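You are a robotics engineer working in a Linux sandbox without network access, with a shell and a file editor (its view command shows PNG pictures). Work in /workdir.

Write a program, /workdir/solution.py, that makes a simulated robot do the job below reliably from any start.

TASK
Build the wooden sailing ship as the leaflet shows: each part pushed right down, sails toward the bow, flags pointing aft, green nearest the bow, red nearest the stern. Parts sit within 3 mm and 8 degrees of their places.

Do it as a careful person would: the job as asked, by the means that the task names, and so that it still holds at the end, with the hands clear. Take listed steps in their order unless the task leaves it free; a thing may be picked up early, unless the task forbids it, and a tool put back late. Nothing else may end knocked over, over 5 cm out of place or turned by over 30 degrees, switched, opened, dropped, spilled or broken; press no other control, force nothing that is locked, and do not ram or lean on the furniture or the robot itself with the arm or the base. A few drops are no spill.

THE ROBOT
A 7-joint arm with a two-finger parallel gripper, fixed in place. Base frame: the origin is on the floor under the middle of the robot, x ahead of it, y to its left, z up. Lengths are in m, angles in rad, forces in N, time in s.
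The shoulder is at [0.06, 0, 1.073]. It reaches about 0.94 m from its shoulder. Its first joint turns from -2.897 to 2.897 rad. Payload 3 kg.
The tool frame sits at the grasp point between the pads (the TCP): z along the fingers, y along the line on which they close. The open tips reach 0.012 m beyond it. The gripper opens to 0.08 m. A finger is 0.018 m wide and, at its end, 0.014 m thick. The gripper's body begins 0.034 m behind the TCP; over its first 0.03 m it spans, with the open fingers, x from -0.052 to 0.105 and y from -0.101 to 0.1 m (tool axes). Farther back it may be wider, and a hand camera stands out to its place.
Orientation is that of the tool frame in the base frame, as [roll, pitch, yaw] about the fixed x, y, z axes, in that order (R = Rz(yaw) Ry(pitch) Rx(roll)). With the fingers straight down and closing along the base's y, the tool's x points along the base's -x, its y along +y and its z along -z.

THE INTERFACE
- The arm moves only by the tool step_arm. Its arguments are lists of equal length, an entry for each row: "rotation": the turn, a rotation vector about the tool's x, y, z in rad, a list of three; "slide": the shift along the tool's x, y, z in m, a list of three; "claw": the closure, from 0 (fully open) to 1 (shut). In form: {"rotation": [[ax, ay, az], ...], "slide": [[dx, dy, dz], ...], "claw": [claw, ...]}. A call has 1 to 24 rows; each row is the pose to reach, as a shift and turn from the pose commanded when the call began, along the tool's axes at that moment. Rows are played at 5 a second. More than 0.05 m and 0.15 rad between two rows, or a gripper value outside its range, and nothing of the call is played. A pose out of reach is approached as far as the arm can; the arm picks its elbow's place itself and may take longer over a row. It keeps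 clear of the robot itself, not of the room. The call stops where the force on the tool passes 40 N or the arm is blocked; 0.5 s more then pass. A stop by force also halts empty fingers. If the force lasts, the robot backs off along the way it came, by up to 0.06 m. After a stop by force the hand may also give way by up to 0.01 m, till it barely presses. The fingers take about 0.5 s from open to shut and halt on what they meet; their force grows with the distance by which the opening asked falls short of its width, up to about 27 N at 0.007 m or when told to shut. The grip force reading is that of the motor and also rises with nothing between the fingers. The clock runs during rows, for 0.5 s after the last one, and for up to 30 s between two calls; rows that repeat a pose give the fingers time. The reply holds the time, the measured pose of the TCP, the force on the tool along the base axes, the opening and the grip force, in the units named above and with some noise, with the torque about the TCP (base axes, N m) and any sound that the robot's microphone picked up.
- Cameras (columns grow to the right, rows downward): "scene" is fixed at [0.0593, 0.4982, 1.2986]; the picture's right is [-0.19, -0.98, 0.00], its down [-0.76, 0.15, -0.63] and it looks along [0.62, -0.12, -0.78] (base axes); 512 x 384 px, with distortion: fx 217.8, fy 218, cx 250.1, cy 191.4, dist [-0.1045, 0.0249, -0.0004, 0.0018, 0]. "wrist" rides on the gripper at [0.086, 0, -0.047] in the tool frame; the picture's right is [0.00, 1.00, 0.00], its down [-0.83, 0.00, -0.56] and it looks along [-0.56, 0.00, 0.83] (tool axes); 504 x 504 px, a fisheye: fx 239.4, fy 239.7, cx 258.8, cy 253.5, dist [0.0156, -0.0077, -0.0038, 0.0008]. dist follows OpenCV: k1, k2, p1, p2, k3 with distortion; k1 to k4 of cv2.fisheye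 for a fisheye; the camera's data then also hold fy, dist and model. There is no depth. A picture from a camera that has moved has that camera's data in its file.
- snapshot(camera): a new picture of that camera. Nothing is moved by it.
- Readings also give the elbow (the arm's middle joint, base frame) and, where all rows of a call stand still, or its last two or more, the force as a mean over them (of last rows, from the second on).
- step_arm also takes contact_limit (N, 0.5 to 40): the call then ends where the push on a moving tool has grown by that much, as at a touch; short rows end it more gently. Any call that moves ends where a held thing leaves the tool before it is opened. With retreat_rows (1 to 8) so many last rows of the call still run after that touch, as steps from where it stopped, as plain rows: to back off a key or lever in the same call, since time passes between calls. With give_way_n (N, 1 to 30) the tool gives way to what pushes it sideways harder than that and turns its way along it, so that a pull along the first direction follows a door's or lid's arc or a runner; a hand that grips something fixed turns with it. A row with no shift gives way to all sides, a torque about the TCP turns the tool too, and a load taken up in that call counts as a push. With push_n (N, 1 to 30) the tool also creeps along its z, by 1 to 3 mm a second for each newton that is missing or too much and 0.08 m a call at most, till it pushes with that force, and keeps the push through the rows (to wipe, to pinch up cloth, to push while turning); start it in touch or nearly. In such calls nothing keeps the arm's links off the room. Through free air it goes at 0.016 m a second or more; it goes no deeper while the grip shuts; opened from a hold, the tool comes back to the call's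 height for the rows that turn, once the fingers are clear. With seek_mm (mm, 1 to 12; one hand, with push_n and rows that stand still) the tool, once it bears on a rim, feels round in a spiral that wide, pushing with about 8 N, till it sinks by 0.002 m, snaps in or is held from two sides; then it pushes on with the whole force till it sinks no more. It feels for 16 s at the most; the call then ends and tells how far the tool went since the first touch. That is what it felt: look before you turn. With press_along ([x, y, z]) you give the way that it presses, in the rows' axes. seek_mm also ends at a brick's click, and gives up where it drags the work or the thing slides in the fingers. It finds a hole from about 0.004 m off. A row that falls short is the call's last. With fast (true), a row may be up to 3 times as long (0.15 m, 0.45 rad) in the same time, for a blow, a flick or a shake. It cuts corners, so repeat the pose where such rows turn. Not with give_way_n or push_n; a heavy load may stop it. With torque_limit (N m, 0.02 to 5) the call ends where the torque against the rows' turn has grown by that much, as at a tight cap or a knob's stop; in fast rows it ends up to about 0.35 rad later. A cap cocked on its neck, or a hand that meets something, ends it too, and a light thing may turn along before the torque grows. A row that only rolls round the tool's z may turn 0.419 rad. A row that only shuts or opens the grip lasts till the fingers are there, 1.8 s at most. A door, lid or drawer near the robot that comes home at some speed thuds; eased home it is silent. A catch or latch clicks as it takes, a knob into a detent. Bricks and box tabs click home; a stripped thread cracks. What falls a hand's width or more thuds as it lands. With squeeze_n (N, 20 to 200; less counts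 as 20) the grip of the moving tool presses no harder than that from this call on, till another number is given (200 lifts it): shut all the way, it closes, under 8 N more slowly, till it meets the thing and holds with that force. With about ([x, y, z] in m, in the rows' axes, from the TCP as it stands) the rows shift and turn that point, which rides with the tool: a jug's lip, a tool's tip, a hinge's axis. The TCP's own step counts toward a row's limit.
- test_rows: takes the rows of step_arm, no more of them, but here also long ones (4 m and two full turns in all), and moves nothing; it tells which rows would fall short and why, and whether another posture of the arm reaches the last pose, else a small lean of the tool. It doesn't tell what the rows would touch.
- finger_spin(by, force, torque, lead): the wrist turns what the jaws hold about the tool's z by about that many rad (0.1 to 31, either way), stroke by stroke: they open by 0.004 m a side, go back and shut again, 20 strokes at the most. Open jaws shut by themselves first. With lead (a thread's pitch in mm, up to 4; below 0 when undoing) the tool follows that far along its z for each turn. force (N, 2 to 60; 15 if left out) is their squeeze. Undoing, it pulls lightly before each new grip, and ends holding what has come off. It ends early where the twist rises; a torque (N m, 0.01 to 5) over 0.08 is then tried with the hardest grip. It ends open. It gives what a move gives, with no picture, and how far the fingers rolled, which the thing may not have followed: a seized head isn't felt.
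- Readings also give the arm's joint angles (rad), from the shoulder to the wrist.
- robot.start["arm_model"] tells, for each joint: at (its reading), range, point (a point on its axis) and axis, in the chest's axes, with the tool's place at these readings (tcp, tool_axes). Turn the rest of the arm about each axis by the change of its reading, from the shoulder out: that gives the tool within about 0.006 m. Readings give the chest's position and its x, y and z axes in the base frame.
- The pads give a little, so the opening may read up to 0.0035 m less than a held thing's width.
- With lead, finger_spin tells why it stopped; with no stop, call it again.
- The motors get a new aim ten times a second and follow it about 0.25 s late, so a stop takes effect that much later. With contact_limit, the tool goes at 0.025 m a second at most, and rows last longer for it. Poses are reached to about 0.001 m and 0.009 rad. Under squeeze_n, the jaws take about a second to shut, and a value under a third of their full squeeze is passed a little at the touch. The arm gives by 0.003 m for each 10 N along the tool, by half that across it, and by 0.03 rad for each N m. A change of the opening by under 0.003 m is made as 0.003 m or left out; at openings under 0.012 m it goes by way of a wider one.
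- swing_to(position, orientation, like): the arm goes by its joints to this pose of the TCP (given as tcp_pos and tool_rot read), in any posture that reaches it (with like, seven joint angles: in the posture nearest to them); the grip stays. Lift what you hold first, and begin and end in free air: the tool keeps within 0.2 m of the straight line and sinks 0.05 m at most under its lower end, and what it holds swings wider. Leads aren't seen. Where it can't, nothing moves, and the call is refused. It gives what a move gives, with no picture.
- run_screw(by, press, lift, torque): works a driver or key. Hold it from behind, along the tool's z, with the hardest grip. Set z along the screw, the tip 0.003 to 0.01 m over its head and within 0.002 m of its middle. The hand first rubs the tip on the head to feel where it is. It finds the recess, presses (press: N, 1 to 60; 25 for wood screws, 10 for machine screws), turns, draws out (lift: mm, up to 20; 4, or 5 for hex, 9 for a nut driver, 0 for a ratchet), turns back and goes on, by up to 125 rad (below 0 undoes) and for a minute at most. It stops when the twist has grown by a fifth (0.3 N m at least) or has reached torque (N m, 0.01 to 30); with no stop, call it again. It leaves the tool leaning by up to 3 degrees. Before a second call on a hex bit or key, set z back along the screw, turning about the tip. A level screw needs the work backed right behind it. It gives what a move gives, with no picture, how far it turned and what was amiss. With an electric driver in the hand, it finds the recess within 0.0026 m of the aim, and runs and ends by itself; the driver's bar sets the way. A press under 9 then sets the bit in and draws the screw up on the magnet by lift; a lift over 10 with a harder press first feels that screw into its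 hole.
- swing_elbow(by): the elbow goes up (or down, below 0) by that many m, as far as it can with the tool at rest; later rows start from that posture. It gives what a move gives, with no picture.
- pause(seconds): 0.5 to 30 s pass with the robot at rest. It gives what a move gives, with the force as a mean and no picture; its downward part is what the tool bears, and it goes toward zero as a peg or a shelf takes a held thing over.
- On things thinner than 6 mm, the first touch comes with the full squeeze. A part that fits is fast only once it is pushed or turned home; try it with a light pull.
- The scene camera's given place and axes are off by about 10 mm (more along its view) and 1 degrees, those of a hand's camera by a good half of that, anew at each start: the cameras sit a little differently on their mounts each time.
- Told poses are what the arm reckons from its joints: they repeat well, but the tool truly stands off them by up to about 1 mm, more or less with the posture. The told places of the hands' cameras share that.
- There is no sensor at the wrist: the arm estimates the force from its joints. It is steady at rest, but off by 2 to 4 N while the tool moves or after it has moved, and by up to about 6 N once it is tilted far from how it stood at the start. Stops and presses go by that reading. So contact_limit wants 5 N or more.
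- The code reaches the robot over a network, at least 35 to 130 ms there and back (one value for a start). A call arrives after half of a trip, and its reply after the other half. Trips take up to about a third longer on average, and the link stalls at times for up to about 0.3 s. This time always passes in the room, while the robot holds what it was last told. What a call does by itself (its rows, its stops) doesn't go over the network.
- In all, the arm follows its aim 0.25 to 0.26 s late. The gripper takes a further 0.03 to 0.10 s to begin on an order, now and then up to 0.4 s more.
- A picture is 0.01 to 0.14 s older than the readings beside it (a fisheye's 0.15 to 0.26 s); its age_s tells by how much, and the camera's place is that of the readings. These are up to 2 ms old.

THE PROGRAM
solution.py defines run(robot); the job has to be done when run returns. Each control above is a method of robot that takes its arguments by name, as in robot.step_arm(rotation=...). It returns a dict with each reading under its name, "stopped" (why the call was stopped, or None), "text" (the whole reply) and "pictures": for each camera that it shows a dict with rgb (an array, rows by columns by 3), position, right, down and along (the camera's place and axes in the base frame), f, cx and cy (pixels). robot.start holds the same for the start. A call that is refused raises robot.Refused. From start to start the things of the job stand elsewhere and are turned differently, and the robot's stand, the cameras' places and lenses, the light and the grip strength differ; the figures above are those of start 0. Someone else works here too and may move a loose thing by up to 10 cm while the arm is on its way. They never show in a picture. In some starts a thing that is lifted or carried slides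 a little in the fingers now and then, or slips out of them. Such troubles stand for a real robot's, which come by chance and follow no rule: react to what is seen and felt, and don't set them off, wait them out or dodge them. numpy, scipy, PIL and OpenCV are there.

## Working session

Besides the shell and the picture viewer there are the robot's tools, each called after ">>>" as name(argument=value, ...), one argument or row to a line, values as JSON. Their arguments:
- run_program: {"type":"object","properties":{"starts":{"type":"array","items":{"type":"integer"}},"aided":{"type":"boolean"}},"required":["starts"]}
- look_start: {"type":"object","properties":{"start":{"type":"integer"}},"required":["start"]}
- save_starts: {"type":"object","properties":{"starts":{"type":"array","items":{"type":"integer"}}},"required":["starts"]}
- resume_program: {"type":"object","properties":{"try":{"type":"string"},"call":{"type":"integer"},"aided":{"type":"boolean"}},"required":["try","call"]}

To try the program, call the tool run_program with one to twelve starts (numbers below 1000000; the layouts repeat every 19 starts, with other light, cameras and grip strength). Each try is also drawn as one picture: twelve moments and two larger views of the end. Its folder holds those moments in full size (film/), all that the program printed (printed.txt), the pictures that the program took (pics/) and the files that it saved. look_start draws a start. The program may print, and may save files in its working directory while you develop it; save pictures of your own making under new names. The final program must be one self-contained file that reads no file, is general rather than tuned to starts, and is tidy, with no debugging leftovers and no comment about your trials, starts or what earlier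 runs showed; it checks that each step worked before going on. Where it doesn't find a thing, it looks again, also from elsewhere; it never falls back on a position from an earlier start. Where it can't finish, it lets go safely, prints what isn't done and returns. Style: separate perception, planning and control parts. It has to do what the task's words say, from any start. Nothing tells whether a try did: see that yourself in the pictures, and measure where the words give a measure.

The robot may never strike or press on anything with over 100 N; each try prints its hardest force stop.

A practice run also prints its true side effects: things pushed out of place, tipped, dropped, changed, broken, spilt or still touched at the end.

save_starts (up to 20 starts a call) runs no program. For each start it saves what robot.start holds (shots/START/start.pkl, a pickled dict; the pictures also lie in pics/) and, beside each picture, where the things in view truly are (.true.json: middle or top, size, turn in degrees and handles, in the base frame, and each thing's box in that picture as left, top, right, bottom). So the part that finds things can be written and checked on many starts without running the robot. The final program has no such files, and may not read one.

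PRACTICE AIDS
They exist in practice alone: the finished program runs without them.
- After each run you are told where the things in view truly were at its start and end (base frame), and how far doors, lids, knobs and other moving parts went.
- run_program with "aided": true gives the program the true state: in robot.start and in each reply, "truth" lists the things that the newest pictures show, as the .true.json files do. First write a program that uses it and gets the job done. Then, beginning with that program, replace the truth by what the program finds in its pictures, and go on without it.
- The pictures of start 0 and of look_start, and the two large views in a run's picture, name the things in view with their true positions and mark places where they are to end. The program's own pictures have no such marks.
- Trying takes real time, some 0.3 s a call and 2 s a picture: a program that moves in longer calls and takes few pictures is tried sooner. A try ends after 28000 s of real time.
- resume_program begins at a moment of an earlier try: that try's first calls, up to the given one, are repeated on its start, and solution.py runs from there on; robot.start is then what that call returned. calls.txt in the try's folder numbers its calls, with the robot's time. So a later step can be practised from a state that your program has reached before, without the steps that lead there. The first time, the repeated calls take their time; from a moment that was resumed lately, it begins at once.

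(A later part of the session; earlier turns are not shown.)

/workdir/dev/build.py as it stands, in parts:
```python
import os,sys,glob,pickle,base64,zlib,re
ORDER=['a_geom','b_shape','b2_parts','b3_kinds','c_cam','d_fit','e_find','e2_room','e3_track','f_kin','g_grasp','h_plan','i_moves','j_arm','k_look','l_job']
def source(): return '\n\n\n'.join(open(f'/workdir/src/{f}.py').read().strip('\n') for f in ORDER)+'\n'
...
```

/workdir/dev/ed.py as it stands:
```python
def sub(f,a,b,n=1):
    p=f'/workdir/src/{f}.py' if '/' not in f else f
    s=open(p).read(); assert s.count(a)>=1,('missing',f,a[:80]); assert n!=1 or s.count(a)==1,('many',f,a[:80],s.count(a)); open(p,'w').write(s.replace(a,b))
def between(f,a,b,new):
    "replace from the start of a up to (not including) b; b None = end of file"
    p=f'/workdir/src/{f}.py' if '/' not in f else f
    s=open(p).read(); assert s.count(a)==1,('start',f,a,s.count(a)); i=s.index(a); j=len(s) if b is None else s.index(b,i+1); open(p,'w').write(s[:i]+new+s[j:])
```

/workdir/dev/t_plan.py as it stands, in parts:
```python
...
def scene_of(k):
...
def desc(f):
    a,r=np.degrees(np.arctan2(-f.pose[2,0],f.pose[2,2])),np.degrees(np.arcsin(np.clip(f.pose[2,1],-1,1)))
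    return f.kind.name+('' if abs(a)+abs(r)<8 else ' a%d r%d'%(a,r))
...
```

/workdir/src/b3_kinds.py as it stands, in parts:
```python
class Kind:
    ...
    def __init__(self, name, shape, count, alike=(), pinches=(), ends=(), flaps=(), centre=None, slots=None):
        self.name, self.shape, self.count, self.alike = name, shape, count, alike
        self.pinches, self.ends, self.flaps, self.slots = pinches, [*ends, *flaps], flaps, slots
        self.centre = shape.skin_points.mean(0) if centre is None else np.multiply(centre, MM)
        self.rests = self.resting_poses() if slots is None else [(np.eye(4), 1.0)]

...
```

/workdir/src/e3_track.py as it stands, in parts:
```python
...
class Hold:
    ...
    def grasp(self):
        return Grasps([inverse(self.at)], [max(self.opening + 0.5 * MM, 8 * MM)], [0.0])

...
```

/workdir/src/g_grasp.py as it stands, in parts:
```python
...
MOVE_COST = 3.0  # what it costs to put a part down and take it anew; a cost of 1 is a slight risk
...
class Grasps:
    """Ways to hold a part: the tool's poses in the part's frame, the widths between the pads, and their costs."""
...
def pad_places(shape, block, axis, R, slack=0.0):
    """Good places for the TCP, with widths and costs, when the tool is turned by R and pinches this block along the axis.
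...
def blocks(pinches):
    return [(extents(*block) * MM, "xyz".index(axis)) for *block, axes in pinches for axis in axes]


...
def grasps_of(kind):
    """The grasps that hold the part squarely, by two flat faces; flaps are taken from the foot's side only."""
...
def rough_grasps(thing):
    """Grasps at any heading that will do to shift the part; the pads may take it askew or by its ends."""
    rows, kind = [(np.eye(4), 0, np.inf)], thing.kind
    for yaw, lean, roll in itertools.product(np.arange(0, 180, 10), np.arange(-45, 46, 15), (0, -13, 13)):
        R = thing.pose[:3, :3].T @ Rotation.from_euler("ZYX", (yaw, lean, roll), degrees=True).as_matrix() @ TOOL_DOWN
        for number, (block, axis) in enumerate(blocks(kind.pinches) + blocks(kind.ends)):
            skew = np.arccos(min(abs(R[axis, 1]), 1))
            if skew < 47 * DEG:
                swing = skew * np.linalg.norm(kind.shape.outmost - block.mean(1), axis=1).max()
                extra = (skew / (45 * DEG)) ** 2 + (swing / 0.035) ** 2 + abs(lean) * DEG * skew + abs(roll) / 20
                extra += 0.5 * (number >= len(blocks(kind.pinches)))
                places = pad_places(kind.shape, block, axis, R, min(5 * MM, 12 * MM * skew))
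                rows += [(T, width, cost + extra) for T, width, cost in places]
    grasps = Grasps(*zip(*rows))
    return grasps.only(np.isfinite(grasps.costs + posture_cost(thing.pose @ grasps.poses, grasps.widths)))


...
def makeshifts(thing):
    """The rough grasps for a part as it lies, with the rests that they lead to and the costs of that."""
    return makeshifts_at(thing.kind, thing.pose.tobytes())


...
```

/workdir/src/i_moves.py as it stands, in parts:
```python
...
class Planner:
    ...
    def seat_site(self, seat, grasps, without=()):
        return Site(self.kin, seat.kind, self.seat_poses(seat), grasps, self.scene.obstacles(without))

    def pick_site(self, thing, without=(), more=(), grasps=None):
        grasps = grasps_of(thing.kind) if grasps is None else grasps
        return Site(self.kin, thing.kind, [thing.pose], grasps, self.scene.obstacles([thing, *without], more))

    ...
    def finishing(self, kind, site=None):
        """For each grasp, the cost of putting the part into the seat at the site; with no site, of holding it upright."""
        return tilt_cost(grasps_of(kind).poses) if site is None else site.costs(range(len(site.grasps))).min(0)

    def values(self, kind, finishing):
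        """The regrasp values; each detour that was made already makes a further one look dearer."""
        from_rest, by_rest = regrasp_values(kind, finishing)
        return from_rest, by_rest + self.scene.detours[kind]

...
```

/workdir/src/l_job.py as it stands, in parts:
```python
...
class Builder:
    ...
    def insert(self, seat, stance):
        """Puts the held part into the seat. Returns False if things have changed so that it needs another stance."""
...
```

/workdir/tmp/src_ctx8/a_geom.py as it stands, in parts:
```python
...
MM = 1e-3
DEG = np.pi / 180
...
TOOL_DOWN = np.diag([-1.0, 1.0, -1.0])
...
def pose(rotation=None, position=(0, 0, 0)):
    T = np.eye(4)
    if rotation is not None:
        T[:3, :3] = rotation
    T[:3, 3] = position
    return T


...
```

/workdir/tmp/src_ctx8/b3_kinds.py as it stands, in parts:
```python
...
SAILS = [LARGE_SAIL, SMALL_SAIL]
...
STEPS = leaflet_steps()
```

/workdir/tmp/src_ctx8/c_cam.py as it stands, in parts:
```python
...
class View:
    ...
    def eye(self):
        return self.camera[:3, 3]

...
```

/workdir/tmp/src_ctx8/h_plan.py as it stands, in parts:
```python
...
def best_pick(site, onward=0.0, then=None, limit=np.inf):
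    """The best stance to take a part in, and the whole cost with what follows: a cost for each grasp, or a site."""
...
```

```bash
cd /workdir && export OMP_NUM_THREADS=1; cat > tmp/q9.py <<'EOF'
import sys; sys.path.insert(0,'/workdir/dev')
from t_plan import *
def ang(up): return 'a%.0f r%.0f'%(np.degrees(np.arctan2(-up[0],up[2])),np.degrees(np.arcsin(up[1])))
for k in eval(sys.argv[1]):
    sc,P=scene_of(k)
    for f in sc.loose:
        if f.kind in SAILS and f.pose[2,2]<0.3:
            seat=[s for seats in STEPS for s in seats if s.kind is f.kind][1]
            fin=P.finishing(f.kind,P.seat_site(seat,grasps_of(f.kind)))
            fr,by=P.values(f.kind,fin)
            st,c=best_pick(P.pick_site(f),by)
            print(k,desc(f),'square',round(c,1), st and ('w%.0f'%(st.width*1e3),(st.grasp.poses[0][:3,3]*1e3).round(0),st.grasp.poses[0][:3,1].round(2),st.grasp.poses[0][:3,2].round(2),'cost %.1f'%st.cost,'g %.1f'%st.grasp.costs[0]))
            g,rests,costs=makeshifts(f)
            on=(costs+fr[rests]).min(1)+MOVE_COST
            st,c=best_pick(P.pick_site(f,grasps=g),on)
            print('   rough',round(c,1), st and ('w%.0f'%(st.width*1e3),(st.grasp.poses[0][:3,3]*1e3).round(0),st.grasp.poses[0][:3,1].round(2),st.grasp.poses[0][:3,2].round(2),'cost %.1f'%st.cost,'g %.1f'%st.grasp.costs[0]))
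EOF
python tmp/q9.py "[2,1,12,15,17]"; cat tmp/o1.txt | tail -1
```

```text
2 small sail a-179 r0 square 14.8 ('w7', array([ 20.,   8., -27.]), array([1., 0., 0.]), array([ 0.  , -0.59,  0.81]), 'cost 1.2', 'g 0.8')
   rough 13.2 ('w26', array([ 24.,   8., -30.]), array([ 0.94, -0.35,  0.02]), array([-0.18, -0.46,  0.87]), 'cost 0.5', 'g 2.2')
2 small sail a178 r0 square 19.0 ('w7', array([ 20.,   7., -30.]), array([-1., -0., -0.]), array([ 0.  , -0.16,  0.99]), 'cost 0.7', 'g 0.9')
   rough 15.6 ('w30', array([ 25.,   9., -31.]), array([ 0.89, -0.45, -0.03]), array([-0.2 , -0.44,  0.87]), 'cost 2.6', 'g 2.7')
1 large sail a-165 r8 square 18.0 ('w7', array([ 20.,  13., -39.]), array([1., 0., 0.]), array([ 0.  , -0.59,  0.81]), 'cost 1.5', 'g 1.3')
   rough 17.5 ('w31', array([ 24.,   8., -39.]), array([ 0.89, -0.45, -0.07]), array([-0.17, -0.47,  0.87]), 'cost 1.0', 'g 3.6')
12 large sail a179 r0 square 21.7 ('w8', array([ 18., -53., -40.]), array([1., 0., 0.]), array([0., 0., 1.]), 'cost 0.9', 'g 1.0')
   rough 22.2 ('w9', array([ 18., -53., -40.]), array([ 1.  ,  0.02, -0.01]), array([0.01, 0.  , 1.  ]), 'cost 0.8', 'g 1.5')
15 small sail a-179 r0 square 14.3 ('w8', array([ 18.,  36., -23.]), array([1., 0., 0.]), array([ 0.  , -0.59,  0.81]), 'cost 0.8', 'g 0.7')
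   rough 13.1 ('w23', array([ 20.,  -2., -26.]), array([-0.96,  0.29, -0.01]), array([-0.15, -0.48,  0.86]), 'cost 0.5', 'g 1.8')
15 large sail a-179 r0 square 18.5 ('w7', array([ 20.,  -9., -40.]), array([-1., -0., -0.]), array([0.  , 0.59, 0.81]), 'cost 2.0', 'g 1.3')
   rough 17.2 ('w20', array([ 21.,  -0., -40.]), array([-0.97, -0.23, -0.01]), array([-0.12,  0.48,  0.87]), 'cost 0.9', 'g 2.0')
17 small sail a-178 r0 square 15.1 ('w8', array([ 18., -43., -29.]), array([-1., -0., -0.]), array([0.  , 0.59, 0.81]), 'cost 1.5', 'g 1.0')
   rough 16.0 ('w19', array([ 23., -11., -33.]), array([-0.98, -0.21, -0.03]), array([-0.13,  0.49,  0.86]), 'cost 2.6', 'g 2.2')
7 t114 25 regrasp cannon w16-> 9.0 t18; regrasp large sail a-51 r0 w18-> a-50 r0 8.2 t7; nudge small sail a-90 r-32 5.5; regrasp small sail a-27 r0 w19-> a-43 r0 11.5 t8; yellow flag direct 4.1; regrasp red flag w31-> 6.7 t12
```

```bash
cd /workdir && export OMP_NUM_THREADS=1; cat > tmp/e4.py <<'EOF'
import sys; sys.path.insert(0,'/workdir/dev')
from ed import *
sub('b3_kinds',"pinches, [*ends, *flaps], flaps, slots","pinches, ends, flaps, slots")
between('g_grasp',"    rows, kind = [(np.eye(4), 0, np.inf)], thing.kind","    grasps = Grasps(*zip(*rows))\n    return grasps.only",'''    rows, kind = [(np.eye(4), 0, np.inf)], thing.kind
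    holds = [(*block, most_skew * DEG, risk) for pinches, most_skew, risk in ((kind.pinches, 47, 0), (kind.ends, 47, 0.5), (kind.flaps, 10, 0.5))
             for block in blocks(pinches)]
    for yaw, lean, roll in itertools.product(np.arange(0, 180, 10), np.arange(-45, 46, 15), (0, -13, 13)):
        R = thing.pose[:3, :3].T @ Rotation.from_euler("ZYX", (yaw, lean, roll), degrees=True).as_matrix() @ TOOL_DOWN
        for block, axis, most_skew, risk in holds:
            skew = np.arccos(min(abs(R[axis, 1]), 1))
            if skew < most_skew:
                swing = skew * np.linalg.norm(kind.shape.outmost - block.mean(1), axis=1).max()
                extra = risk + (skew / (45 * DEG)) ** 2 + (swing / 0.035) ** 2 + abs(lean) * DEG * skew + abs(roll) / 20
                places = pad_places(kind.shape, block, axis, R, min(5 * MM, 12 * MM * skew))
                rows += [(T, width, cost + extra) for T, width, cost in places]
''')
EOF
python tmp/e4.py; python tmp/q9.py "[2,1,15]" | cut -c1-170; MODE=sails LIMIT=22 python dev/build.py
```

```text
2 small sail a-179 r0 square 14.8 ('w7', array([ 20.,   8., -27.]), array([1., 0., 0.]), array([ 0.  , -0.59,  0.81]), 'cost 1.2', 'g 0.8')
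   rough 15.6 ('w16', array([ 22., -10., -26.]), array([-0.99, -0.17, -0.01]), array([-0.13,  0.71,  0.7 ]), 'cost 1.7', 'g 1.6')
2 small sail a178 r0 square 19.0 ('w7', array([ 20.,   7., -30.]), array([-1., -0., -0.]), array([ 0.  , -0.16,  0.99]), 'cost 0.7', 'g 0.9')
   rough 19.2 ('w20', array([-9., -0., -3.]), array([ 0.06, -1.  , -0.  ]), array([0.29, 0.02, 0.96]), 'cost 1.1', 'g 0.7')
1 large sail a-165 r8 square 18.0 ('w7', array([ 20.,  13., -39.]), array([1., 0., 0.]), array([ 0.  , -0.59,  0.81]), 'cost 1.5', 'g 1.3')
   rough 19.6 ('w12', array([ 22.,  11., -41.]), array([ 1.  , -0.08,  0.04]), array([-0.08, -0.65,  0.76]), 'cost 1.8', 'g 2.9')
15 small sail a-179 r0 square 14.3 ('w8', array([ 18.,  36., -23.]), array([1., 0., 0.]), array([ 0.  , -0.59,  0.81]), 'cost 0.8', 'g 0.7')
   rough 15.4 ('w14', array([ 17.,  29., -27.]), array([ 0.99, -0.12,  0.01]), array([-0.09, -0.7 ,  0.71]), 'cost 1.4', 'g 1.6')
15 large sail a-179 r0 square 18.5 ('w7', array([ 20.,  -9., -40.]), array([-1., -0., -0.]), array([0.  , 0.59, 0.81]), 'cost 2.0', 'g 1.3')
   rough 21.2 ('w10', array([ 21.,   0., -32.]), array([1.  , 0.06, 0.01]), array([-0.01, -0.  ,  1.  ]), 'cost 0.0', 'g 1.3')
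2879 lines
```

>>> run_program(
  starts=[96,97,107,110,93,85,92,100],
  aided=true,
)

```text
start 96: the program ran to its end; ended at 676 s after 416 calls; force stops 0; side effects: none; picture: runs/021_start96/film.png
truly, at the start (base frame, m): ship hull middle [0.352, 0.564, 0.791], turned -38.0 degrees; ship cabin middle [0.155, 0.529, 0.759], turned -160.0 degrees; ship helm middle [-0.086, 0.754, 0.759], turned -3.0 degrees; lifeboat middle [0.446, 0.303, 0.748], turned -44.0 degrees; model cannon middle [0.242, 0.325, 0.751], turned 34.0 degrees; model cannon middle [0.199, 0.419, 0.751], turned -173.0 degrees; short mast middle [0.099, 0.82, 0.803], turned -44.0 degrees; large sail middle [-0.008, 0.708, 0.772], turned -91.0 degrees; topmast middle [0.649, 0.345, 0.783], turned -65.0 degrees; small sail middle [0.298, 0.239, 0.748], turned -165.0 degrees; red flag middle [0.378, 0.358, 0.758], turned 28.0 degrees; long mast middle [0.063, 0.854, 0.813], turned -44.0 degrees; large sail middle [-0.011, 0.645, 0.784], turned -43.0 degrees; topmast middle [0.344, 0.412, 0.783], turned -94.0 degrees; small sail middle [0.453, 0.207, 0.779], turned -42.0 degrees; yellow flag middle [0.288, 0.356, 0.758], turned 148.0 degrees
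truly, at the end (base frame, m): ship hull middle [0.352, 0.564, 0.791], turned -38.0 degrees; ship cabin middle [0.155, 0.529, 0.759], turned -160.0 degrees; ship helm middle [-0.086, 0.754, 0.759], turned -3.0 degrees; lifeboat middle [0.446, 0.303, 0.748], turned -44.0 degrees; model cannon middle [0.242, 0.325, 0.751], turned 34.0 degrees; model cannon middle [0.199, 0.419, 0.751], turned -173.0 degrees; short mast middle [0.099, 0.82, 0.803], turned -44.0 degrees; large sail middle [0.469, 0.388, 0.766], turned -152.0 degrees; topmast middle [0.649, 0.345, 0.783], turned -65.0 degrees; small sail middle [0.298, 0.239, 0.748], turned -165.0 degrees; red flag middle [0.378, 0.358, 0.758], turned 28.0 degrees; long mast middle [0.063, 0.854, 0.813], turned -44.0 degrees; large sail middle [-0.011, 0.645, 0.784], turned -43.0 degrees; topmast middle [0.344, 0.412, 0.783], turned -94.0 degrees; small sail middle [0.453, 0.207, 0.779], turned -42.0 degrees; yellow flag middle [0.288, 0.356, 0.758], turned 148.0 degrees
Not fitted: cabin, lifeboat, helm, cannon to starboard, cannon to port, short mast at the bow, long mast in the middle, short mast at the stern, large sail at the bow, large sail in the middle, large sail at the stern, topmast at the bow, topmast in the middle, topmast at the stern, small sail at the bow, small sail in the middle, small sail at the stern, green flag, yellow flag, red flag

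start 97: the program ran to its end; ended at 678 s after 414 calls; force stops 0; side effects: kit mizzen small is still touched; picture: runs/021_start97/film.png
truly, at the start (base frame, m): ship hull middle [0.427, 0.492, 0.791], turned -45.0 degrees; ship cabin middle [0.19, 0.432, 0.759], turned 163.0 degrees; ship helm middle [0.514, 0.605, 0.759], turned 90.0 degrees; lifeboat middle [0.37, 0.381, 0.748], turned 141.0 degrees; model cannon middle [0.337, 0.305, 0.751], turned -113.0 degrees; model cannon middle [0.451, 0.261, 0.751], turned -170.0 degrees; short mast middle [0.226, 0.766, 0.803], turned -68.0 degrees; large sail middle [0.069, 0.694, 0.784], turned -55.0 degrees; topmast middle [0.659, 0.459, 0.783], turned 115.0 degrees; small sail middle [0.358, 0.196, 0.761], turned 110.0 degrees; red flag middle [0.409, 0.304, 0.758], turned -11.0 degrees; long mast middle [0.207, 0.813, 0.813], turned -68.0 degrees; large sail middle [0.1, 0.649, 0.784], turned -55.0 degrees; topmast middle [0.702, 0.29, 0.783], turned 83.0 degrees; small sail middle [0.517, 0.147, 0.779], turned -34.0 degrees; yellow flag middle [0.208, 0.566, 0.758], turned -90.0 degrees
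truly, at the end (base frame, m): ship hull middle [0.427, 0.492, 0.791], turned -45.0 degrees; ship cabin middle [0.19, 0.432, 0.759], turned 163.0 degrees; ship helm middle [0.514, 0.605, 0.759], turned 90.0 degrees; lifeboat middle [0.37, 0.381, 0.748], turned 141.0 degrees; model cannon middle [0.337, 0.305, 0.751], turned -113.0 degrees; model cannon middle [0.451, 0.261, 0.751], turned -170.0 degrees; short mast middle [0.226, 0.766, 0.803], turned -68.0 degrees; large sail middle [0.069, 0.694, 0.784], turned -55.0 degrees; topmast middle [0.659, 0.458, 0.783], turned 117.0 degrees; small sail middle [0.189, -0.16, 0.882], turned -49.0 degrees; red flag middle [0.409, 0.304, 0.758], turned -11.0 degrees; long mast middle [0.207, 0.813, 0.813], turned -68.0 degrees; large sail middle [0.1, 0.649, 0.784], turned -55.0 degrees; topmast middle [0.702, 0.29, 0.783], turned 83.0 degrees; small sail middle [0.517, 0.147, 0.779], turned -34.0 degrees; yellow flag middle [0.208, 0.566, 0.758], turned -90.0 degrees
Not fitted: cabin, lifeboat, helm, cannon to starboard, cannon to port, short mast at the bow, long mast in the middle, short mast at the stern, large sail at the bow, large sail in the middle, large sail at the stern, topmast at the bow, topmast in the middle, topmast at the stern, small sail at the bow, small sail in the middle, small sail at the stern, green flag, yellow flag, red flag

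start 107: the program ran to its end; ended at 456 s after 252 calls; force stops 0; side effects: none; picture: runs/021_start107/film.png
truly, at the start (base frame, m): ship hull middle [0.52, 0.542, 0.791], turned -51.0 degrees; ship cabin middle [0.312, 0.493, 0.759], turned 47.0 degrees; ship helm middle [0.22, 0.476, 0.759], turned 28.0 degrees; lifeboat middle [0.241, 0.652, 0.748], turned 175.0 degrees; model cannon middle [0.501, 0.157, 0.751], turned -49.0 degrees; model cannon middle [0.493, 0.424, 0.751], turned -180.0 degrees; short mast middle [0.312, 0.791, 0.803], turned -33.0 degrees; large sail middle [0.109, 0.762, 0.766], turned 151.0 degrees; topmast middle [0.712, 0.357, 0.783], turned 4.0 degrees; small sail middle [0.488, 0.247, 0.748], turned 107.0 degrees; red flag middle [0.411, 0.471, 0.758], turned -135.0 degrees; long mast middle [0.27, 0.819, 0.813], turned -33.0 degrees; large sail middle [0.156, 0.63, 0.784], turned -35.0 degrees; topmast middle [0.561, 0.094, 0.783], turned -135.0 degrees; small sail middle [0.614, 0.171, 0.779], turned -45.0 degrees; yellow flag middle [0.286, 0.427, 0.758], turned -164.0 degrees
truly, at the end (base frame, m): ship hull middle [0.52, 0.542, 0.791], turned -51.0 degrees; ship cabin middle [0.312, 0.493, 0.759], turned 47.0 degrees; ship helm middle [0.22, 0.476, 0.759], turned 28.0 degrees; lifeboat middle [0.241, 0.652, 0.748], turned 175.0 degrees; model cannon middle [0.501, 0.157, 0.751], turned -49.0 degrees; model cannon middle [0.493, 0.424, 0.751], turned -180.0 degrees; short mast middle [0.312, 0.791, 0.803], turned -33.0 degrees; large sail middle [0.789, 0.281, 0.747], turned -44.0 degrees; topmast middle [0.712, 0.357, 0.783], turned 4.0 degrees; small sail middle [0.488, 0.247,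 0.748], turned 107.0 degrees; red flag middle [0.411, 0.471, 0.758], turned -135.0 degrees; long mast middle [0.27, 0.819, 0.813], turned -33.0 degrees; large sail middle [0.156, 0.63, 0.784], turned -35.0 degrees; topmast middle [0.561, 0.094, 0.783], turned -135.0 degrees; small sail middle [0.614, 0.171, 0.779], turned -45.0 degrees; yellow flag middle [0.286, 0.427, 0.758], turned -164.0 degrees
Not fitted: cabin, lifeboat, helm, cannon to starboard, cannon to port, short mast at the bow, long mast in the middle, short mast at the stern, large sail at the bow, large sail in the middle, large sail at the stern, topmast at the bow, topmast in the middle, topmast at the stern, small sail at the bow, small sail in the middle, small sail at the stern, green flag, yellow flag, red flag

start 110: the program ran to its end; ended at 698 s after 407 calls; force stops 0; side effects: none; picture: runs/021_start110/film.png
truly, at the start (base frame, m): ship hull middle [0.453, 0.409, 0.791], turned -45.0 degrees; ship cabin middle [0.164, 0.444, 0.759], turned 102.0 degrees; ship helm middle [0.424, 0.257, 0.759], turned 114.0 degrees; lifeboat middle [0.245, 0.318, 0.748], turned -148.0 degrees; model cannon middle [0.476, 0.241, 0.751], turned 54.0 degrees; model cannon middle [0.676, 0.226, 0.751], turned -169.0 degrees; short mast middle [0.268, 0.671, 0.803], turned -72.0 degrees; large sail middle [0.132, 0.689, 0.766], turned -167.0 degrees; topmast middle [0.378, 0.303, 0.783], turned -143.0 degrees; small sail middle [0.365, 0.159, 0.761], turned 103.0 degrees; red flag middle [0.398, 0.353, 0.758], turned -50.0 degrees; long mast middle [0.253, 0.718, 0.813], turned -72.0 degrees; large sail middle [0.042, 0.531, 0.784], turned -27.0 degrees; topmast middle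 [0.616, 0.406, 0.783], turned -153.0 degrees; small sail middle [0.554, 0.086, 0.779], turned -33.0 degrees; yellow flag middle [0.237, 0.486, 0.758], turned -130.0 degrees
truly, at the end (base frame, m): ship hull middle [0.453, 0.409, 0.791], turned -45.0 degrees; ship cabin middle [0.164, 0.444, 0.759], turned 102.0 degrees; ship helm middle [0.424, 0.257, 0.759], turned 114.0 degrees; lifeboat middle [0.245, 0.318, 0.748], turned -148.0 degrees; model cannon middle [0.476, 0.241, 0.751], turned 54.0 degrees; model cannon middle [0.676, 0.226, 0.751], turned -169.0 degrees; short mast middle [0.268, 0.671, 0.803], turned -72.0 degrees; large sail middle [0.771, 0.301, 0.766], turned -21.0 degrees; topmast middle [0.378, 0.303, 0.783], turned -143.0 degrees; small sail middle [0.431, 0.154, 0.761], turned -2.0 degrees; red flag middle [0.398, 0.353, 0.758], turned -50.0 degrees; long mast middle [0.253, 0.718, 0.813], turned -72.0 degrees; large sail middle [0.042, 0.531, 0.784], turned -27.0 degrees; topmast middle [0.616, 0.406, 0.783], turned -153.0 degrees; small sail middle [0.554, 0.086, 0.779], turned -33.0 degrees; yellow flag middle [0.237, 0.486, 0.758], turned -130.0 degrees
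Not fitted: cabin, lifeboat, helm, cannon to starboard, cannon to port, short mast at the bow, long mast in the middle, short mast at the stern, large sail at the bow, large sail in the middle, large sail at the stern, topmast at the bow, topmast in the middle, topmast at the stern, small sail at the bow, small sail in the middle, small sail at the stern, green flag, yellow flag, red flag

start 93: the program ran to its end; ended at 169 s after 105 calls; force stops 0; side effects: none; picture: runs/021_start93/film.png
truly, at the start (base frame, m): ship hull middle [0.504, 0.514, 0.791], turned -44.0 degrees; ship cabin middle [0.232, 0.437, 0.759], turned 2.0 degrees; ship helm middle [0.485, 0.296, 0.759], turned -143.0 degrees; lifeboat middle [0.148, 0.534, 0.748], turned 33.0 degrees; model cannon middle [0.426, 0.389, 0.751], turned 21.0 degrees; model cannon middle [0.763, 0.378, 0.751], turned 154.0 degrees; short mast middle [0.291, 0.786, 0.803], turned -52.0 degrees; large sail middle [0.165, 0.71, 0.747], turned 127.0 degrees; topmast middle [0.671, 0.247, 0.783], turned 148.0 degrees; small sail middle [0.545, 0.312, 0.748], turned 47.0 degrees; red flag middle [0.389, 0.276, 0.758], turned 114.0 degrees; long mast middle [0.26, 0.825, 0.813], turned -52.0 degrees; large sail middle [0.188, 0.608, 0.784], turned -30.0 degrees; topmast middle [0.853, 0.367, 0.783], turned -136.0 degrees; small sail middle [0.517, 0.16, 0.761], turned 42.0 degrees; yellow flag middle [0.325, 0.412, 0.758], turned 156.0 degrees
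truly, at the end (base frame, m): ship hull middle [0.504, 0.514, 0.791], turned -44.0 degrees; ship cabin middle [0.232, 0.437, 0.759], turned 2.0 degrees; ship helm middle [0.485, 0.296, 0.759], turned -143.0 degrees; lifeboat middle [0.148, 0.534, 0.748], turned 33.0 degrees; model cannon middle [0.426, 0.389, 0.751], turned 21.0 degrees; model cannon middle [0.763, 0.378, 0.751], turned 154.0 degrees; short mast middle [0.291, 0.786, 0.803], turned -52.0 degrees; large sail middle [0.165, 0.71, 0.747], turned 127.0 degrees; topmast middle [0.671, 0.247, 0.783], turned 148.0 degrees; small sail middle [0.545, 0.312, 0.748], turned 47.0 degrees; red flag middle [0.389, 0.276, 0.758], turned 114.0 degrees; long mast middle [0.26, 0.825, 0.813], turned -52.0 degrees; large sail middle [0.188, 0.608, 0.784], turned -30.0 degrees; topmast middle [0.853, 0.367, 0.783], turned -136.0 degrees; small sail middle [0.782, 0.182, 0.748], turned -53.0 degrees; yellow flag middle [0.325, 0.412, 0.758], turned 156.0 degrees
Not fitted: cabin, lifeboat, helm, cannon to starboard, cannon to port, short mast at the bow, long mast in the middle, short mast at the stern, large sail at the bow, large sail in the middle, large sail at the stern, topmast at the bow, topmast in the middle, topmast at the stern, small sail at the bow, small sail in the middle, small sail at the stern, green flag, yellow flag, red flag

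start 85: the program ran to its end; ended at 141 s after 81 calls; force stops 0; side effects: none; picture: runs/021_start85/film.png
truly, at the start (base frame, m): ship hull middle [0.467, 0.549, 0.791], turned 146.0 degrees; ship cabin middle [0.176, 0.455, 0.759], turned -58.0 degrees; ship helm middle [0.285, 0.566, 0.759], turned 21.0 degrees; lifeboat middle [0.266, 0.335, 0.748], turned 73.0 degrees; model cannon middle [0.52, 0.306, 0.751], turned 93.0 degrees; model cannon middle [0.354, 0.223, 0.751], turned 113.0 degrees; short mast middle [0.197, 0.8, 0.803], turned -75.0 degrees; large sail middle [-0.008, 0.661, 0.761], turned 173.0 degrees; topmast middle [0.325, 0.494, 0.783], turned 12.0 degrees; small sail middle [0.42, 0.231, 0.748], turned -111.0 degrees; red flag middle [0.324, 0.292, 0.758], turned -81.0 degrees; long mast middle [0.185, 0.848, 0.813], turned -75.0 degrees; large sail middle [0.088, 0.678, 0.784], turned -34.0 degrees; topmast middle [0.468, 0.129, 0.783], turned -122.0 degrees; small sail middle [0.61, 0.254, 0.748], turned -129.0 degrees; yellow flag middle [0.244, 0.496, 0.758], turned -64.0 degrees
truly, at the end (base frame, m): ship hull middle [0.467, 0.549, 0.791], turned 146.0 degrees; ship cabin middle [0.176, 0.455, 0.759], turned -58.0 degrees; ship helm middle [0.285, 0.566, 0.759], turned 21.0 degrees; lifeboat middle [0.266, 0.335, 0.748], turned 73.0 degrees; model cannon middle [0.52, 0.306, 0.751], turned 93.0 degrees; model cannon middle [0.354, 0.223, 0.751], turned 113.0 degrees; short mast middle [0.197, 0.8, 0.803], turned -75.0 degrees; large sail middle [-0.019, 0.661, 0.747], turned 175.0 degrees; topmast middle [0.325, 0.494, 0.783], turned 12.0 degrees; small sail middle [0.42, 0.231, 0.748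], turned -111.0 degrees; red flag middle [0.324, 0.292, 0.758], turned -81.0 degrees; long mast middle [0.185, 0.848, 0.813], turned -75.0 degrees; large sail middle [0.088, 0.678, 0.784], turned -34.0 degrees; topmast middle [0.468, 0.129, 0.783], turned -122.0 degrees; small sail middle [0.61, 0.254, 0.748], turned -129.0 degrees; yellow flag middle [0.244, 0.496, 0.758], turned -64.0 degrees
Not fitted: cabin, lifeboat, helm, cannon to starboard, cannon to port, short mast at the bow, long mast in the middle, short mast at the stern, large sail at the bow, large sail in the middle, large sail at the stern, topmast at the bow, topmast in the middle, topmast at the stern, small sail at the bow, small sail in the middle, small sail at the stern, green flag, yellow flag, red flag

start 92: the program ran to its end; ended at 183 s after 116 calls; force stops 0; side effects: none; picture: runs/021_start92/film.png
truly, at the start (base frame, m): ship hull middle [0.628, 0.434, 0.791], turned -37.0 degrees; ship cabin middle [0.476, 0.689, 0.759], turned 78.0 degrees; ship helm middle [0.462, 0.243, 0.759], turned -53.0 degrees; lifeboat middle [0.431, 0.35, 0.748], turned 111.0 degrees; model cannon middle [0.349, 0.396, 0.751], turned -3.0 degrees; model cannon middle [0.317, 0.366, 0.751], turned -125.0 degrees; short mast middle [0.316, 0.698, 0.803], turned -35.0 degrees; large sail middle [0.137, 0.666, 0.784], turned -34.0 degrees; topmast middle [0.495, 0.305, 0.783], turned 49.0 degrees; small sail middle [0.629, 0.24, 0.761], turned -63.0 degrees; red flag middle [0.608, 0.305, 0.758], turned -57.0 degrees; long mast middle [0.275, 0.727, 0.813], turned -35.0 degrees; large sail middle [0.182, 0.635, 0.784], turned -34.0 degrees; topmast middle [0.832,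 0.209, 0.783], turned 177.0 degrees; small sail middle [0.675, 0.154, 0.779], turned -63.0 degrees; yellow flag middle [0.426, 0.469, 0.758], turned 12.0 degrees
truly, at the end (base frame, m): ship hull middle [0.628, 0.434, 0.791], turned -37.0 degrees; ship cabin middle [0.476, 0.689, 0.759], turned 78.0 degrees; ship helm middle [0.462, 0.243, 0.759], turned -53.0 degrees; lifeboat middle [0.431, 0.35, 0.748], turned 111.0 degrees; model cannon middle [0.349, 0.396, 0.751], turned -3.0 degrees; model cannon middle [0.317, 0.366, 0.751], turned -125.0 degrees; short mast middle [0.316, 0.698, 0.803], turned -35.0 degrees; large sail middle [0.137, 0.666, 0.784], turned -34.0 degrees; topmast middle [0.495, 0.305, 0.783], turned 49.0 degrees; small sail middle [0.537, 0.17, 0.748], turned -112.0 degrees; red flag middle [0.608, 0.305, 0.758], turned -57.0 degrees; long mast middle [0.275, 0.727, 0.813], turned -35.0 degrees; large sail middle [0.182, 0.635, 0.784], turned -34.0 degrees; topmast middle [0.832, 0.209, 0.783], turned 177.0 degrees; small sail middle [0.684, 0.146, 0.779], turned -66.0 degrees; yellow flag middle [0.426, 0.469, 0.758], turned 12.0 degrees
Not fitted: cabin, lifeboat, helm, cannon to starboard, cannon to port, short mast at the bow, long mast in the middle, short mast at the stern, large sail at the bow, large sail in the middle, large sail at the stern, topmast at the bow, topmast in the middle, topmast at the stern, small sail at the bow, small sail in the middle, small sail at the stern, green flag, yellow flag, red flag

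start 100: the program ran to its end; ended at 149 s after 90 calls; force stops 0; side effects: none; picture: runs/021_start100/film.png
truly, at the start (base frame, m): ship hull middle [0.38, 0.467, 0.791], turned -45.0 degrees; ship cabin middle [0.166, 0.419, 0.759], turned 42.0 degrees; ship helm middle [0.41, 0.608, 0.759], turned 75.0 degrees; lifeboat middle [0.486, 0.513, 0.748], turned -88.0 degrees; model cannon middle [0.34, 0.319, 0.751], turned -178.0 degrees; model cannon middle [0.597, 0.323, 0.751], turned -34.0 degrees; short mast middle [0.186, 0.784, 0.803], turned -33.0 degrees; large sail middle [0.014, 0.688, 0.784], turned -38.0 degrees; topmast middle [0.471, 0.046, 0.783], turned -131.0 degrees; small sail middle [0.328, 0.249, 0.748], turned -135.0 degrees; red flag middle [0.239, 0.354, 0.758], turned -153.0 degrees; long mast middle [0.144, 0.811, 0.813], turned -33.0 degrees; large sail middle [0.058, 0.654, 0.784], turned -38.0 degrees; topmast middle [0.549, 0.423, 0.783], turned 44.0 degrees; small sail middle [0.479, 0.184, 0.779], turned -57.0 degrees; yellow flag middle [0.231, 0.447, 0.758], turned 170.0 degrees
truly, at the end (base frame, m): ship hull middle [0.38, 0.467, 0.791], turned -45.0 degrees; ship cabin middle [0.166, 0.419, 0.759], turned 42.0 degrees; ship helm middle [0.41, 0.608, 0.759], turned 75.0 degrees; lifeboat middle [0.486, 0.513, 0.748], turned -88.0 degrees; model cannon middle [0.34, 0.319, 0.751], turned -178.0 degrees; model cannon middle [0.597, 0.323, 0.751], turned -34.0 degrees; short mast middle [0.186, 0.784, 0.803], turned -33.0 degrees; large sail middle [0.014, 0.688, 0.784], turned -38.0 degrees; topmast middle [0.471, 0.046, 0.783], turned -131.0 degrees; small sail middle [0.328, 0.249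, 0.748], turned -135.0 degrees; red flag middle [0.239, 0.354, 0.758], turned -153.0 degrees; long mast middle [0.144, 0.811, 0.813], turned -33.0 degrees; large sail middle [0.058, 0.654, 0.784], turned -38.0 degrees; topmast middle [0.549, 0.423, 0.783], turned 44.0 degrees; small sail middle [0.479, 0.184, 0.779], turned -57.0 degrees; yellow flag middle [0.231, 0.447, 0.758], turned 170.0 degrees
Not fitted: cabin, lifeboat, helm, cannon to starboard, cannon to port, short mast at the bow, long mast in the middle, short mast at the stern, large sail at the bow, large sail in the middle, large sail at the stern, topmast at the bow, topmast in the middle, topmast at the stern, small sail at the bow, small sail in the middle, small sail at the stern, green flag, yellow flag, red flag
```

```bash
cd /workdir && for s in 96 97 107 110 93 85 92 100; do echo "== $s"; grep -E "MOVE|laid|found|TROUBLE|tipped|pinch|miss|DONE|NOMOVE|SLID|TOUCH|Error" runs/021_start$s/log.txt | cut -c1-140 | sed 's/ -> .* sail in the middle//' | head -34; done
```

```text
== 96
  81 c65 p32 found 23 lacking []
  81 c65 p32 MOVE large sail a-165 r9@-8,709  18.0 w7 tilt 30
 127 c78 p37   pinch 0.30 open 3.0 1 [-1.7 -0.1 -0.7|1.9 0.2 0.6]
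 151 c93 p41   laid large sail a-179 r2@276,437 0.62 [-4.1 -1.0 0.3|0.1 0.3 -2.7] T(0 -2 1) y-1 t180/178
 151 c93 p41 MOVE large sail a-179 r2@276,437  17.6 w8 tilt 34
 171 c105 p46   pinch 0.13 open 3.0 1 [-0.0 0.4 -0.1|0.9 -1.4 -0.8]
 197 c121 p50   laid large sail a-84 r14@631,414 0.09 [9.0 -3.1 5.2|-4.5 4.5 9.3] T?
 210 c133 p56 found ['large sail a-179 r-1@687,454'] lacking []
 210 c133 p56 MOVE large sail a-179 r-1@687,454  23.8 w16 tilt 0
 236 c145 p61   pinch 0.54 open 2.7 1 [0.2 0.3 0.3|2.1 -0.3 -3.2]
 269 c160 p65   laid large sail a-179 r1@465,386 0.66 [-0.0 -1.3 -0.2|-4.1 0.2 -0.4] T(-3 0 0) y-0 t180/178
 269 c160 p65 MOVE large sail a-179 r1@465,386  20.7 w7 tilt 38
 293 c173 p70   pinch 0.21 open 3.0 1 [-0.1 0.4 -0.4|-1.1 -0.6 0.4]
 316 c189 p74   laid large sail a-178 r0@468,389 0.67 [-4.6 0.3 1.1|-2.5 1.0 1.7] T(-2 -0 2) y0 t180/179
 316 c189 p74 MOVE large sail a-178 r0@468,389  21.9 w7 tilt 36
 340 c202 p79   pinch 0.16 open 3.0 1 [-0.5 0.4 0.0|1.1 0.8 -1.4]
 363 c218 p83   laid large sail a-179 r1@470,389 0.65 [-6.1 -1.4 0.4|-3.7 0.2 2.6] T(-2 -1 1) y0 t180/178
 363 c218 p83 MOVE large sail a-179 r1@470,389  23.1 w7 tilt 38
 382 c230 p88   pinch 0.15 open 3.0 1 [-0.6 -0.0 -0.4|1.6 0.0 -0.2]
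 404 c246 p92   laid large sail a-179 r1@468,388 0.65 [-4.7 -0.9 0.7|-3.7 0.1 1.7] T(-1 -0 1) y-0 t180/178
 404 c246 p92 MOVE large sail a-179 r1@468,388  23.9 w7 tilt 38
 423 c258 p97   pinch 0.10 open 3.0 1 [-0.4 0.6 -0.2|-0.5 -0.3 -1.1]
 449 c274 p101   laid large sail a-90 r-24@529,274 0.02 [-1.6 -3.2 1.3|2.0 -0.9 -0.0] T?
 466 c287 p107 found ['large sail a-172 r-5@561,226'] lacking []
 466 c287 p107 MOVE large sail a-172 r-5@561,226  25.4 w7 tilt 31
 492 c300 p112   pinch 0.31 open 2.6 1 [-0.1 -0.8 -0.5|-4.1 0.3 -1.5]
 522 c317 p116   laid large sail a-179 r-2@467,389 0.63 [-3.5 -0.1 -0.1|-0.0 0.3 0.5] T(-2 -1 1) y-0 t180/178
 522 c317 p116 MOVE large sail a-179 r-2@467,389  25.5 w7 tilt 34
 548 c331 p121   pinch 0.13 open 2.9 1 [-0.2 -0.5 -1.2|0.4 -0.2 0.8]
 570 c347 p125   laid large sail a-179 r-1@469,390 0.58 [-6.1 -1.0 0.7|-0.6 0.4 1.7] T(-2 -1 1) y0 t180/178
 570 c347 p125 MOVE large sail a-179 r-1@469,390  26.7 w7 tilt 34
 589 c359 p130   pinch 0.15 open 2.7 1 [-1.2 -0.4 -0.1|1.1 1.1 -0.1]
 612 c375 p134   laid large sail a-179 r-2@466,387 0.13 [-1.9 -1.7 0.2|-0.0 0.1 3.0] T(2 1 1) y1 t180/178
 626 c387 p140 found ['large sail a-179 r-1@470,388'] lacking []
== 97
  83 c65 p32 found 23 lacking []
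  83 c65 p32 MOVE small sail a179 r0@664,155  18.7 w8 tilt 0
 128 c77 p37   pinch 0.30 open 3.6 3 [0.7 -0.2 -0.5|1.9 -1.9 -1.1]
 174 c93 p41   laid small sail a-179 r0@294,460 0.74 [-5.2 1.1 -0.3|0.0 0.1 -6.9] T?
 174 c93 p41 MOVE small sail a-179 r0@359,194  15.7 w7 tilt 36
 192 c105 p46   pinch 0.35 open 3.4 3 [-0.4 -1.0 -0.5|0.5 -0.3 -2.0]
 216 c120 p50   laid small sail a-37 r40@519,251 0.10 [8.0 -4.7 -6.9|-13.0 38.5 -15.6] T(-12 16 2) y-177 t180/53
 232 c133 p56 found ['small sail a-179 r0@508,268'] lacking []
 232 c133 p56 MOVE small sail a-179 r0@294,460  18.5 w8 tilt 45
 262 c146 p61   pinch 0.15 open 2.1 1 [-0.1 -1.2 0.1|-0.2 -1.7 0.1]
 289 c162 p65   laid small sail a-77 r33@603,525 0.00 [0.9 -1.4 0.1|-2.0 -1.4 -0.5] T?
 302 c174 p71 found ['small sail a-42 r0@655,500'] lacking []
 302 c174 p71 MOVE small sail a-179 r0@508,268  21.1 w7 tilt 0
 329 c186 p76   pinch 0.32 open 3.4 3 [-0.8 0.1 -1.0|0.8 -0.3 1.8]
 353 c203 p80   laid small sail a-179 r0@549,267 0.72 [-5.3 1.1 0.3|0.0 0.1 -1.1] T(-3 -1 1) y-0 t180/180
 353 c203 p80 MOVE small sail a-179 r0@549,267  22.2 w7 tilt 0
 383 c216 p85   pinch 0.35 open 3.4 3 [-1.7 -0.5 -1.4|-1.1 0.4 -0.1]
 404 c232 p89   laid small sail a-179 r0@550,263 0.72 [-4.8 -3.0 -0.5|-0.0 0.1 0.4] T(-2 -1 -0) y0 t180/180
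 404 c232 p89 MOVE small sail a-179 r0@550,263  23.1 w7 tilt 0
 425 c244 p94   pinch 0.32 open 3.4 3 [-1.1 -0.6 -1.3|-1.1 -0.7 0.1]
 444 c260 p98   laid small sail a-179 r0@550,261 0.78 [-5.5 -2.2 -0.3|0.0 0.2 -1.0] T(-3 0 0) y0 t180/180
 444 c260 p98 MOVE small sail a-179 r0@550,261  24.1 w7 tilt 0
 465 c272 p103   pinch 0.38 open 3.4 3 [1.6 0.2 -1.2|0.8 -1.4 0.3]
 483 c287 p107   laid small sail a-179 r0@550,263 0.75 [-5.3 -0.9 0.4|0.0 0.1 4.6] T(-3 -1 1) y-0 t180/180
 483 c287 p107 MOVE small sail a-179 r0@550,263  25.1 w7 tilt 0
 504 c299 p112   pinch 0.60 open 3.9 3 [1.2 -1.6 -1.7|-1.5 -3.2 4.5]
 522 c314 p116   laid small sail a-179 r0@546,263 0.75 [-1.3 -0.1 0.4|-0.0 0.2 0.4] T(-3 -0 1) y-0 t180/180
 522 c314 p116 MOVE small sail a-179 r0@546,263  25.6 w7 tilt 36
 546 c327 p121   pinch 0.38 open 3.1 3 [0.4 0.6 -1.0|-1.4 0.2 -1.6]
 576 c342 p123 TROUBLE the place is out of reach
 602 c362 p124 TROUBLE the place is out of reach
 635 c373 p125 TROUBLE the place is out of reach
 652 c388 p126 TROUBLE the place is out of reach
== 107
  82 c64 p31 found 23 lacking []
  82 c64 p31 MOVE large sail a-179 r1@110,761  21.9 w8 tilt 2
 129 c77 p36   pinch 0.14 open 2.4 1 [1.6 1.4 0.8|-0.6 -2.6 -0.9]
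 170 c93 p40   laid large sail a175 r-18@361,401 0.34 [-4.4 -5.6 26.1|20.4 -4.0 4.9] T(1 3 28) y-4 t180/161
 184 c105 p46 found ['large sail a-179 r1@363,406'] lacking []
 184 c105 p46 MOVE large sail a-179 r1@363,406  17.8 w8 tilt 35
 206 c117 p51   pinch 0.11 open 2.4 1 [-0.1 -1.1 0.1|-0.9 -1.1 -2.0]
 233 c134 p55   laid large sail a-106 r29@787,232 0.09 [-16.4 -1.0 -12.8|-11.6 -22.0 -3.8] T(12 -3 17) y-91 t180/104
 246 c146 p61 found ['large sail a-179 r1@799,229'] lacking []
 246 c146 p61 MOVE large sail a-179 r1@799,229  19.9 w7 tilt 38
 277 c162 p69 found ['large sail a179 r1@809,295'] lacking []
 277 c162 p69 MOVE large sail a179 r1@809,295  21.8 w15 tilt 30
 305 c174 p74   pinch 0.20 open 2.8 1 [0.2 0.4 0.3|-2.5 1.3 0.0]
 346 c190 p78   laid large sail a-179 r-2@375,403 0.68 [-4.2 -2.6 -0.4|4.1 0.1 7.1] T(-0 -2 0) y-0 t180/178
 346 c190 p78 MOVE large sail a-179 r-2@375,403  20.0 w8 tilt 38
 369 c203 p83   pinch 0.10 open 2.4 1 [0.1 -1.1 -0.2|-0.7 -1.4 -1.9]
 381 c208 p84 TROUBLE the part slipped out of the fingers
 394 c220 p90 found ['large sail a-90 r0@808,318'] lacking []
 394 c220 p90 MOVE large sail a-90 r0@808,318  18.4 w14 tilt 32
 423 c233 p95   pinch 0.57 open 4.8 3 [0.0 -0.9 0.6|-3.9 3.0 7.1]
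 432 c237 p96 TROUBLE the part slipped out of the fingers
 449 c251 p102 found ['large sail a-50 r0@788,283'] lacking []
== 110
  81 c65 p32 found 23 lacking []
  81 c65 p32 MOVE large sail a-179 r1@134,690  18.8 w7 tilt 38
 130 c78 p37   pinch 0.49 open 3.1 3 [0.0 0.4 -1.9|-1.7 1.4 0.8]
 160 c96 p41   laid large sail a-90 r0@761,310 0.07 [-1.8 1.8 -13.6|-14.5 3.1 -24.3] T(-5 -17 7) y-7 t180/90
 173 c108 p47 found ['large sail a-179 r-1@755,293'] lacking []
 173 c108 p47 MOVE small sail a-179 r0@367,157  14.3 w8 tilt 36
 193 c120 p52   pinch 0.14 open 4.0 3 [-0.6 -0.6 -0.7|-1.4 -0.1 -2.2]
 216 c136 p56   laid small sail a-69 r14@465,164 0.13 [13.2 17.1 5.0|18.2 30.0 21.4] T(18 21 -17) y-173 t180/70
 232 c149 p62 found ['small sail a-179 r0@483,184'] lacking []
 232 c149 p62 MOVE large sail a-179 r-1@755,293  19.2 w7 tilt 38
 259 c162 p67   pinch 0.11 open 2.8 1 [1.4 0.5 -0.1|-0.1 -0.1 -0.4]
 273 c169 p69   SLID 0.28 0.72 [-0.3 0.1 -0.6|-0.0 0.1 0.0] T(2 -5 -2) y-8 t91/90
 288 c181 p75 found ['cannon@676,227'] lacking ['large sail']
 288 c181 p75 found [] lacking ['large sail']
 320 c195 p82 found ['cannon@676,227'] lacking ['large sail']
 320 c195 p82 found [] lacking ['large sail']
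 353 c209 p89 found ['cannon@676,227'] lacking ['large sail']
 353 c209 p89 found [] lacking ['large sail']
 378 c219 p91   laid large sail a-90 r24@728,318 0.02 [-0.6 1.1 1.0|-1.6 -0.7 0.0] T(2 4 5) y-117 t180/90
 393 c231 p97 found ['large sail a-179 r1@729,321'] lacking []
 393 c231 p97 MOVE small sail a-179 r0@483,184  16.9 w8 tilt 36
 416 c243 p102   pinch 0.21 open 3.7 3 [-0.8 0.3 -1.3|0.3 2.1 2.9]
 463 c259 p106   laid small sail a-179 r0@437,181 0.79 [-6.3 0.7 -0.2|-0.1 0.3 4.9] T(-2 1 0) y0 t180/180
 463 c259 p106 MOVE large sail a-179 r1@729,321  20.7 w15 tilt 30
 488 c272 p111   pinch 0.13 open 2.8 1 [0.7 -1.9 0.3|-1.7 0.5 0.5]
 521 c286 p115   laid large sail a-176 r-3@746,261 0.44 [-1.8 -10.6 17.0|1.4 4.1 5.7] T(0 -8 17) y0 t180/175
 534 c298 p121 found ['large sail a-179 r-1@745,252'] lacking []
 534 c298 p121 MOVE small sail a-179 r0@437,181  16.1 w8 tilt 36
 553 c310 p126   pinch 0.36 open 4.0 3 [-1.8 -0.8 -2.5|-3.7 -0.5 0.6]
 575 c326 p130   laid small sail a-124 r-26@414,183 0.13 [-6.2 11.3 6.0|-3.5 -33.3 -5.8] T?
 590 c338 p136 found ['small sail a-179 r0@384,207'] lacking []
 590 c338 p136 MOVE large sail a-179 r-1@745,252  19.6 w8 tilt 34
 612 c350 p141   pinch 0.18 open 3.4 3 [0.3 0.4 0.1|0.4 -1.2 1.5]
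 636 c367 p145   laid large sail a-107 r-11@785,297 0.10 [-11.5 -3.1 11.1|-8.3 -15.5 -11.4] T(-14 4 10) y57 t180/107
== 93
  82 c65 p32 found 23 lacking []
  82 c65 p32 MOVE small sail a179 r0@516,160  16.6 w8 tilt 36
 126 c77 p37   pinch 0.17 open 2.4 1 [-0.1 0.9 0.0|-0.1 -0.6 -3.0]
 150 c92 p41   laid small sail a-89 r-32@746,243 0.00 [-1.0 -1.5 -0.9|3.1 -2.0 -0.0] T?
 162 c104 p47 found ['small sail a-43 r0@782,184'] lacking []
== 85
  83 c65 p32 found 23 lacking []
  83 c65 p32 MOVE large sail a-90 r0@-6,660  5.8 w0 tilt 0
 129 c74 p34   tipped [0.4 -0.2 -0.3|0.2 0.4 -0.3] [0.6, -0.5, 3.3]
 135 c80 p36   laid large sail a-50 r0@-17,660 0.68 [3.6 0.6 -3.0|0.1 -0.2 0.2] T(-2 1 -0) y-1 t51/51
== 92
  79 c63 p31 found 23 lacking []
  79 c63 p31 MOVE small sail a-90 r0@629,240  12.3 w19 tilt 0
 122 c75 p36   pinch 0.09 open 4.8 3 [-12.7 2.2 -1.0|-2.8 -0.7 -32.0]
 146 c91 p40   laid small sail a-109 r20@562,160 0.06 [-6.9 4.8 -1.0|13.3 -15.9 -23.3] T(-25 10 -7) y124 t43/108
 159 c103 p46 found ['rack of the small sails@685,145', 'small sail@684,146', 'small sail a-43 r0@537,171'] lacking []
 177 c115 p52 found ['small sail@706,97'] lacking []
== 100
  84 c65 p32 found 23 lacking []
  84 c65 p32 MOVE small sail a-90 r32@573,143  4.8 w0 tilt 0
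 125 c72 p34   tipped [0.3 -0.4 0.3|0.1 0.0 0.3] [2.2, -0.2, 0.7]
 130 c77 p36   laid small sail a-43 r0@562,153 0.34 [8.0 2.8 -8.7|-4.4 -0.0 -4.7] T?
 143 c89 p42 found ['small sail a-49 r7@557,153'] lacking []
```

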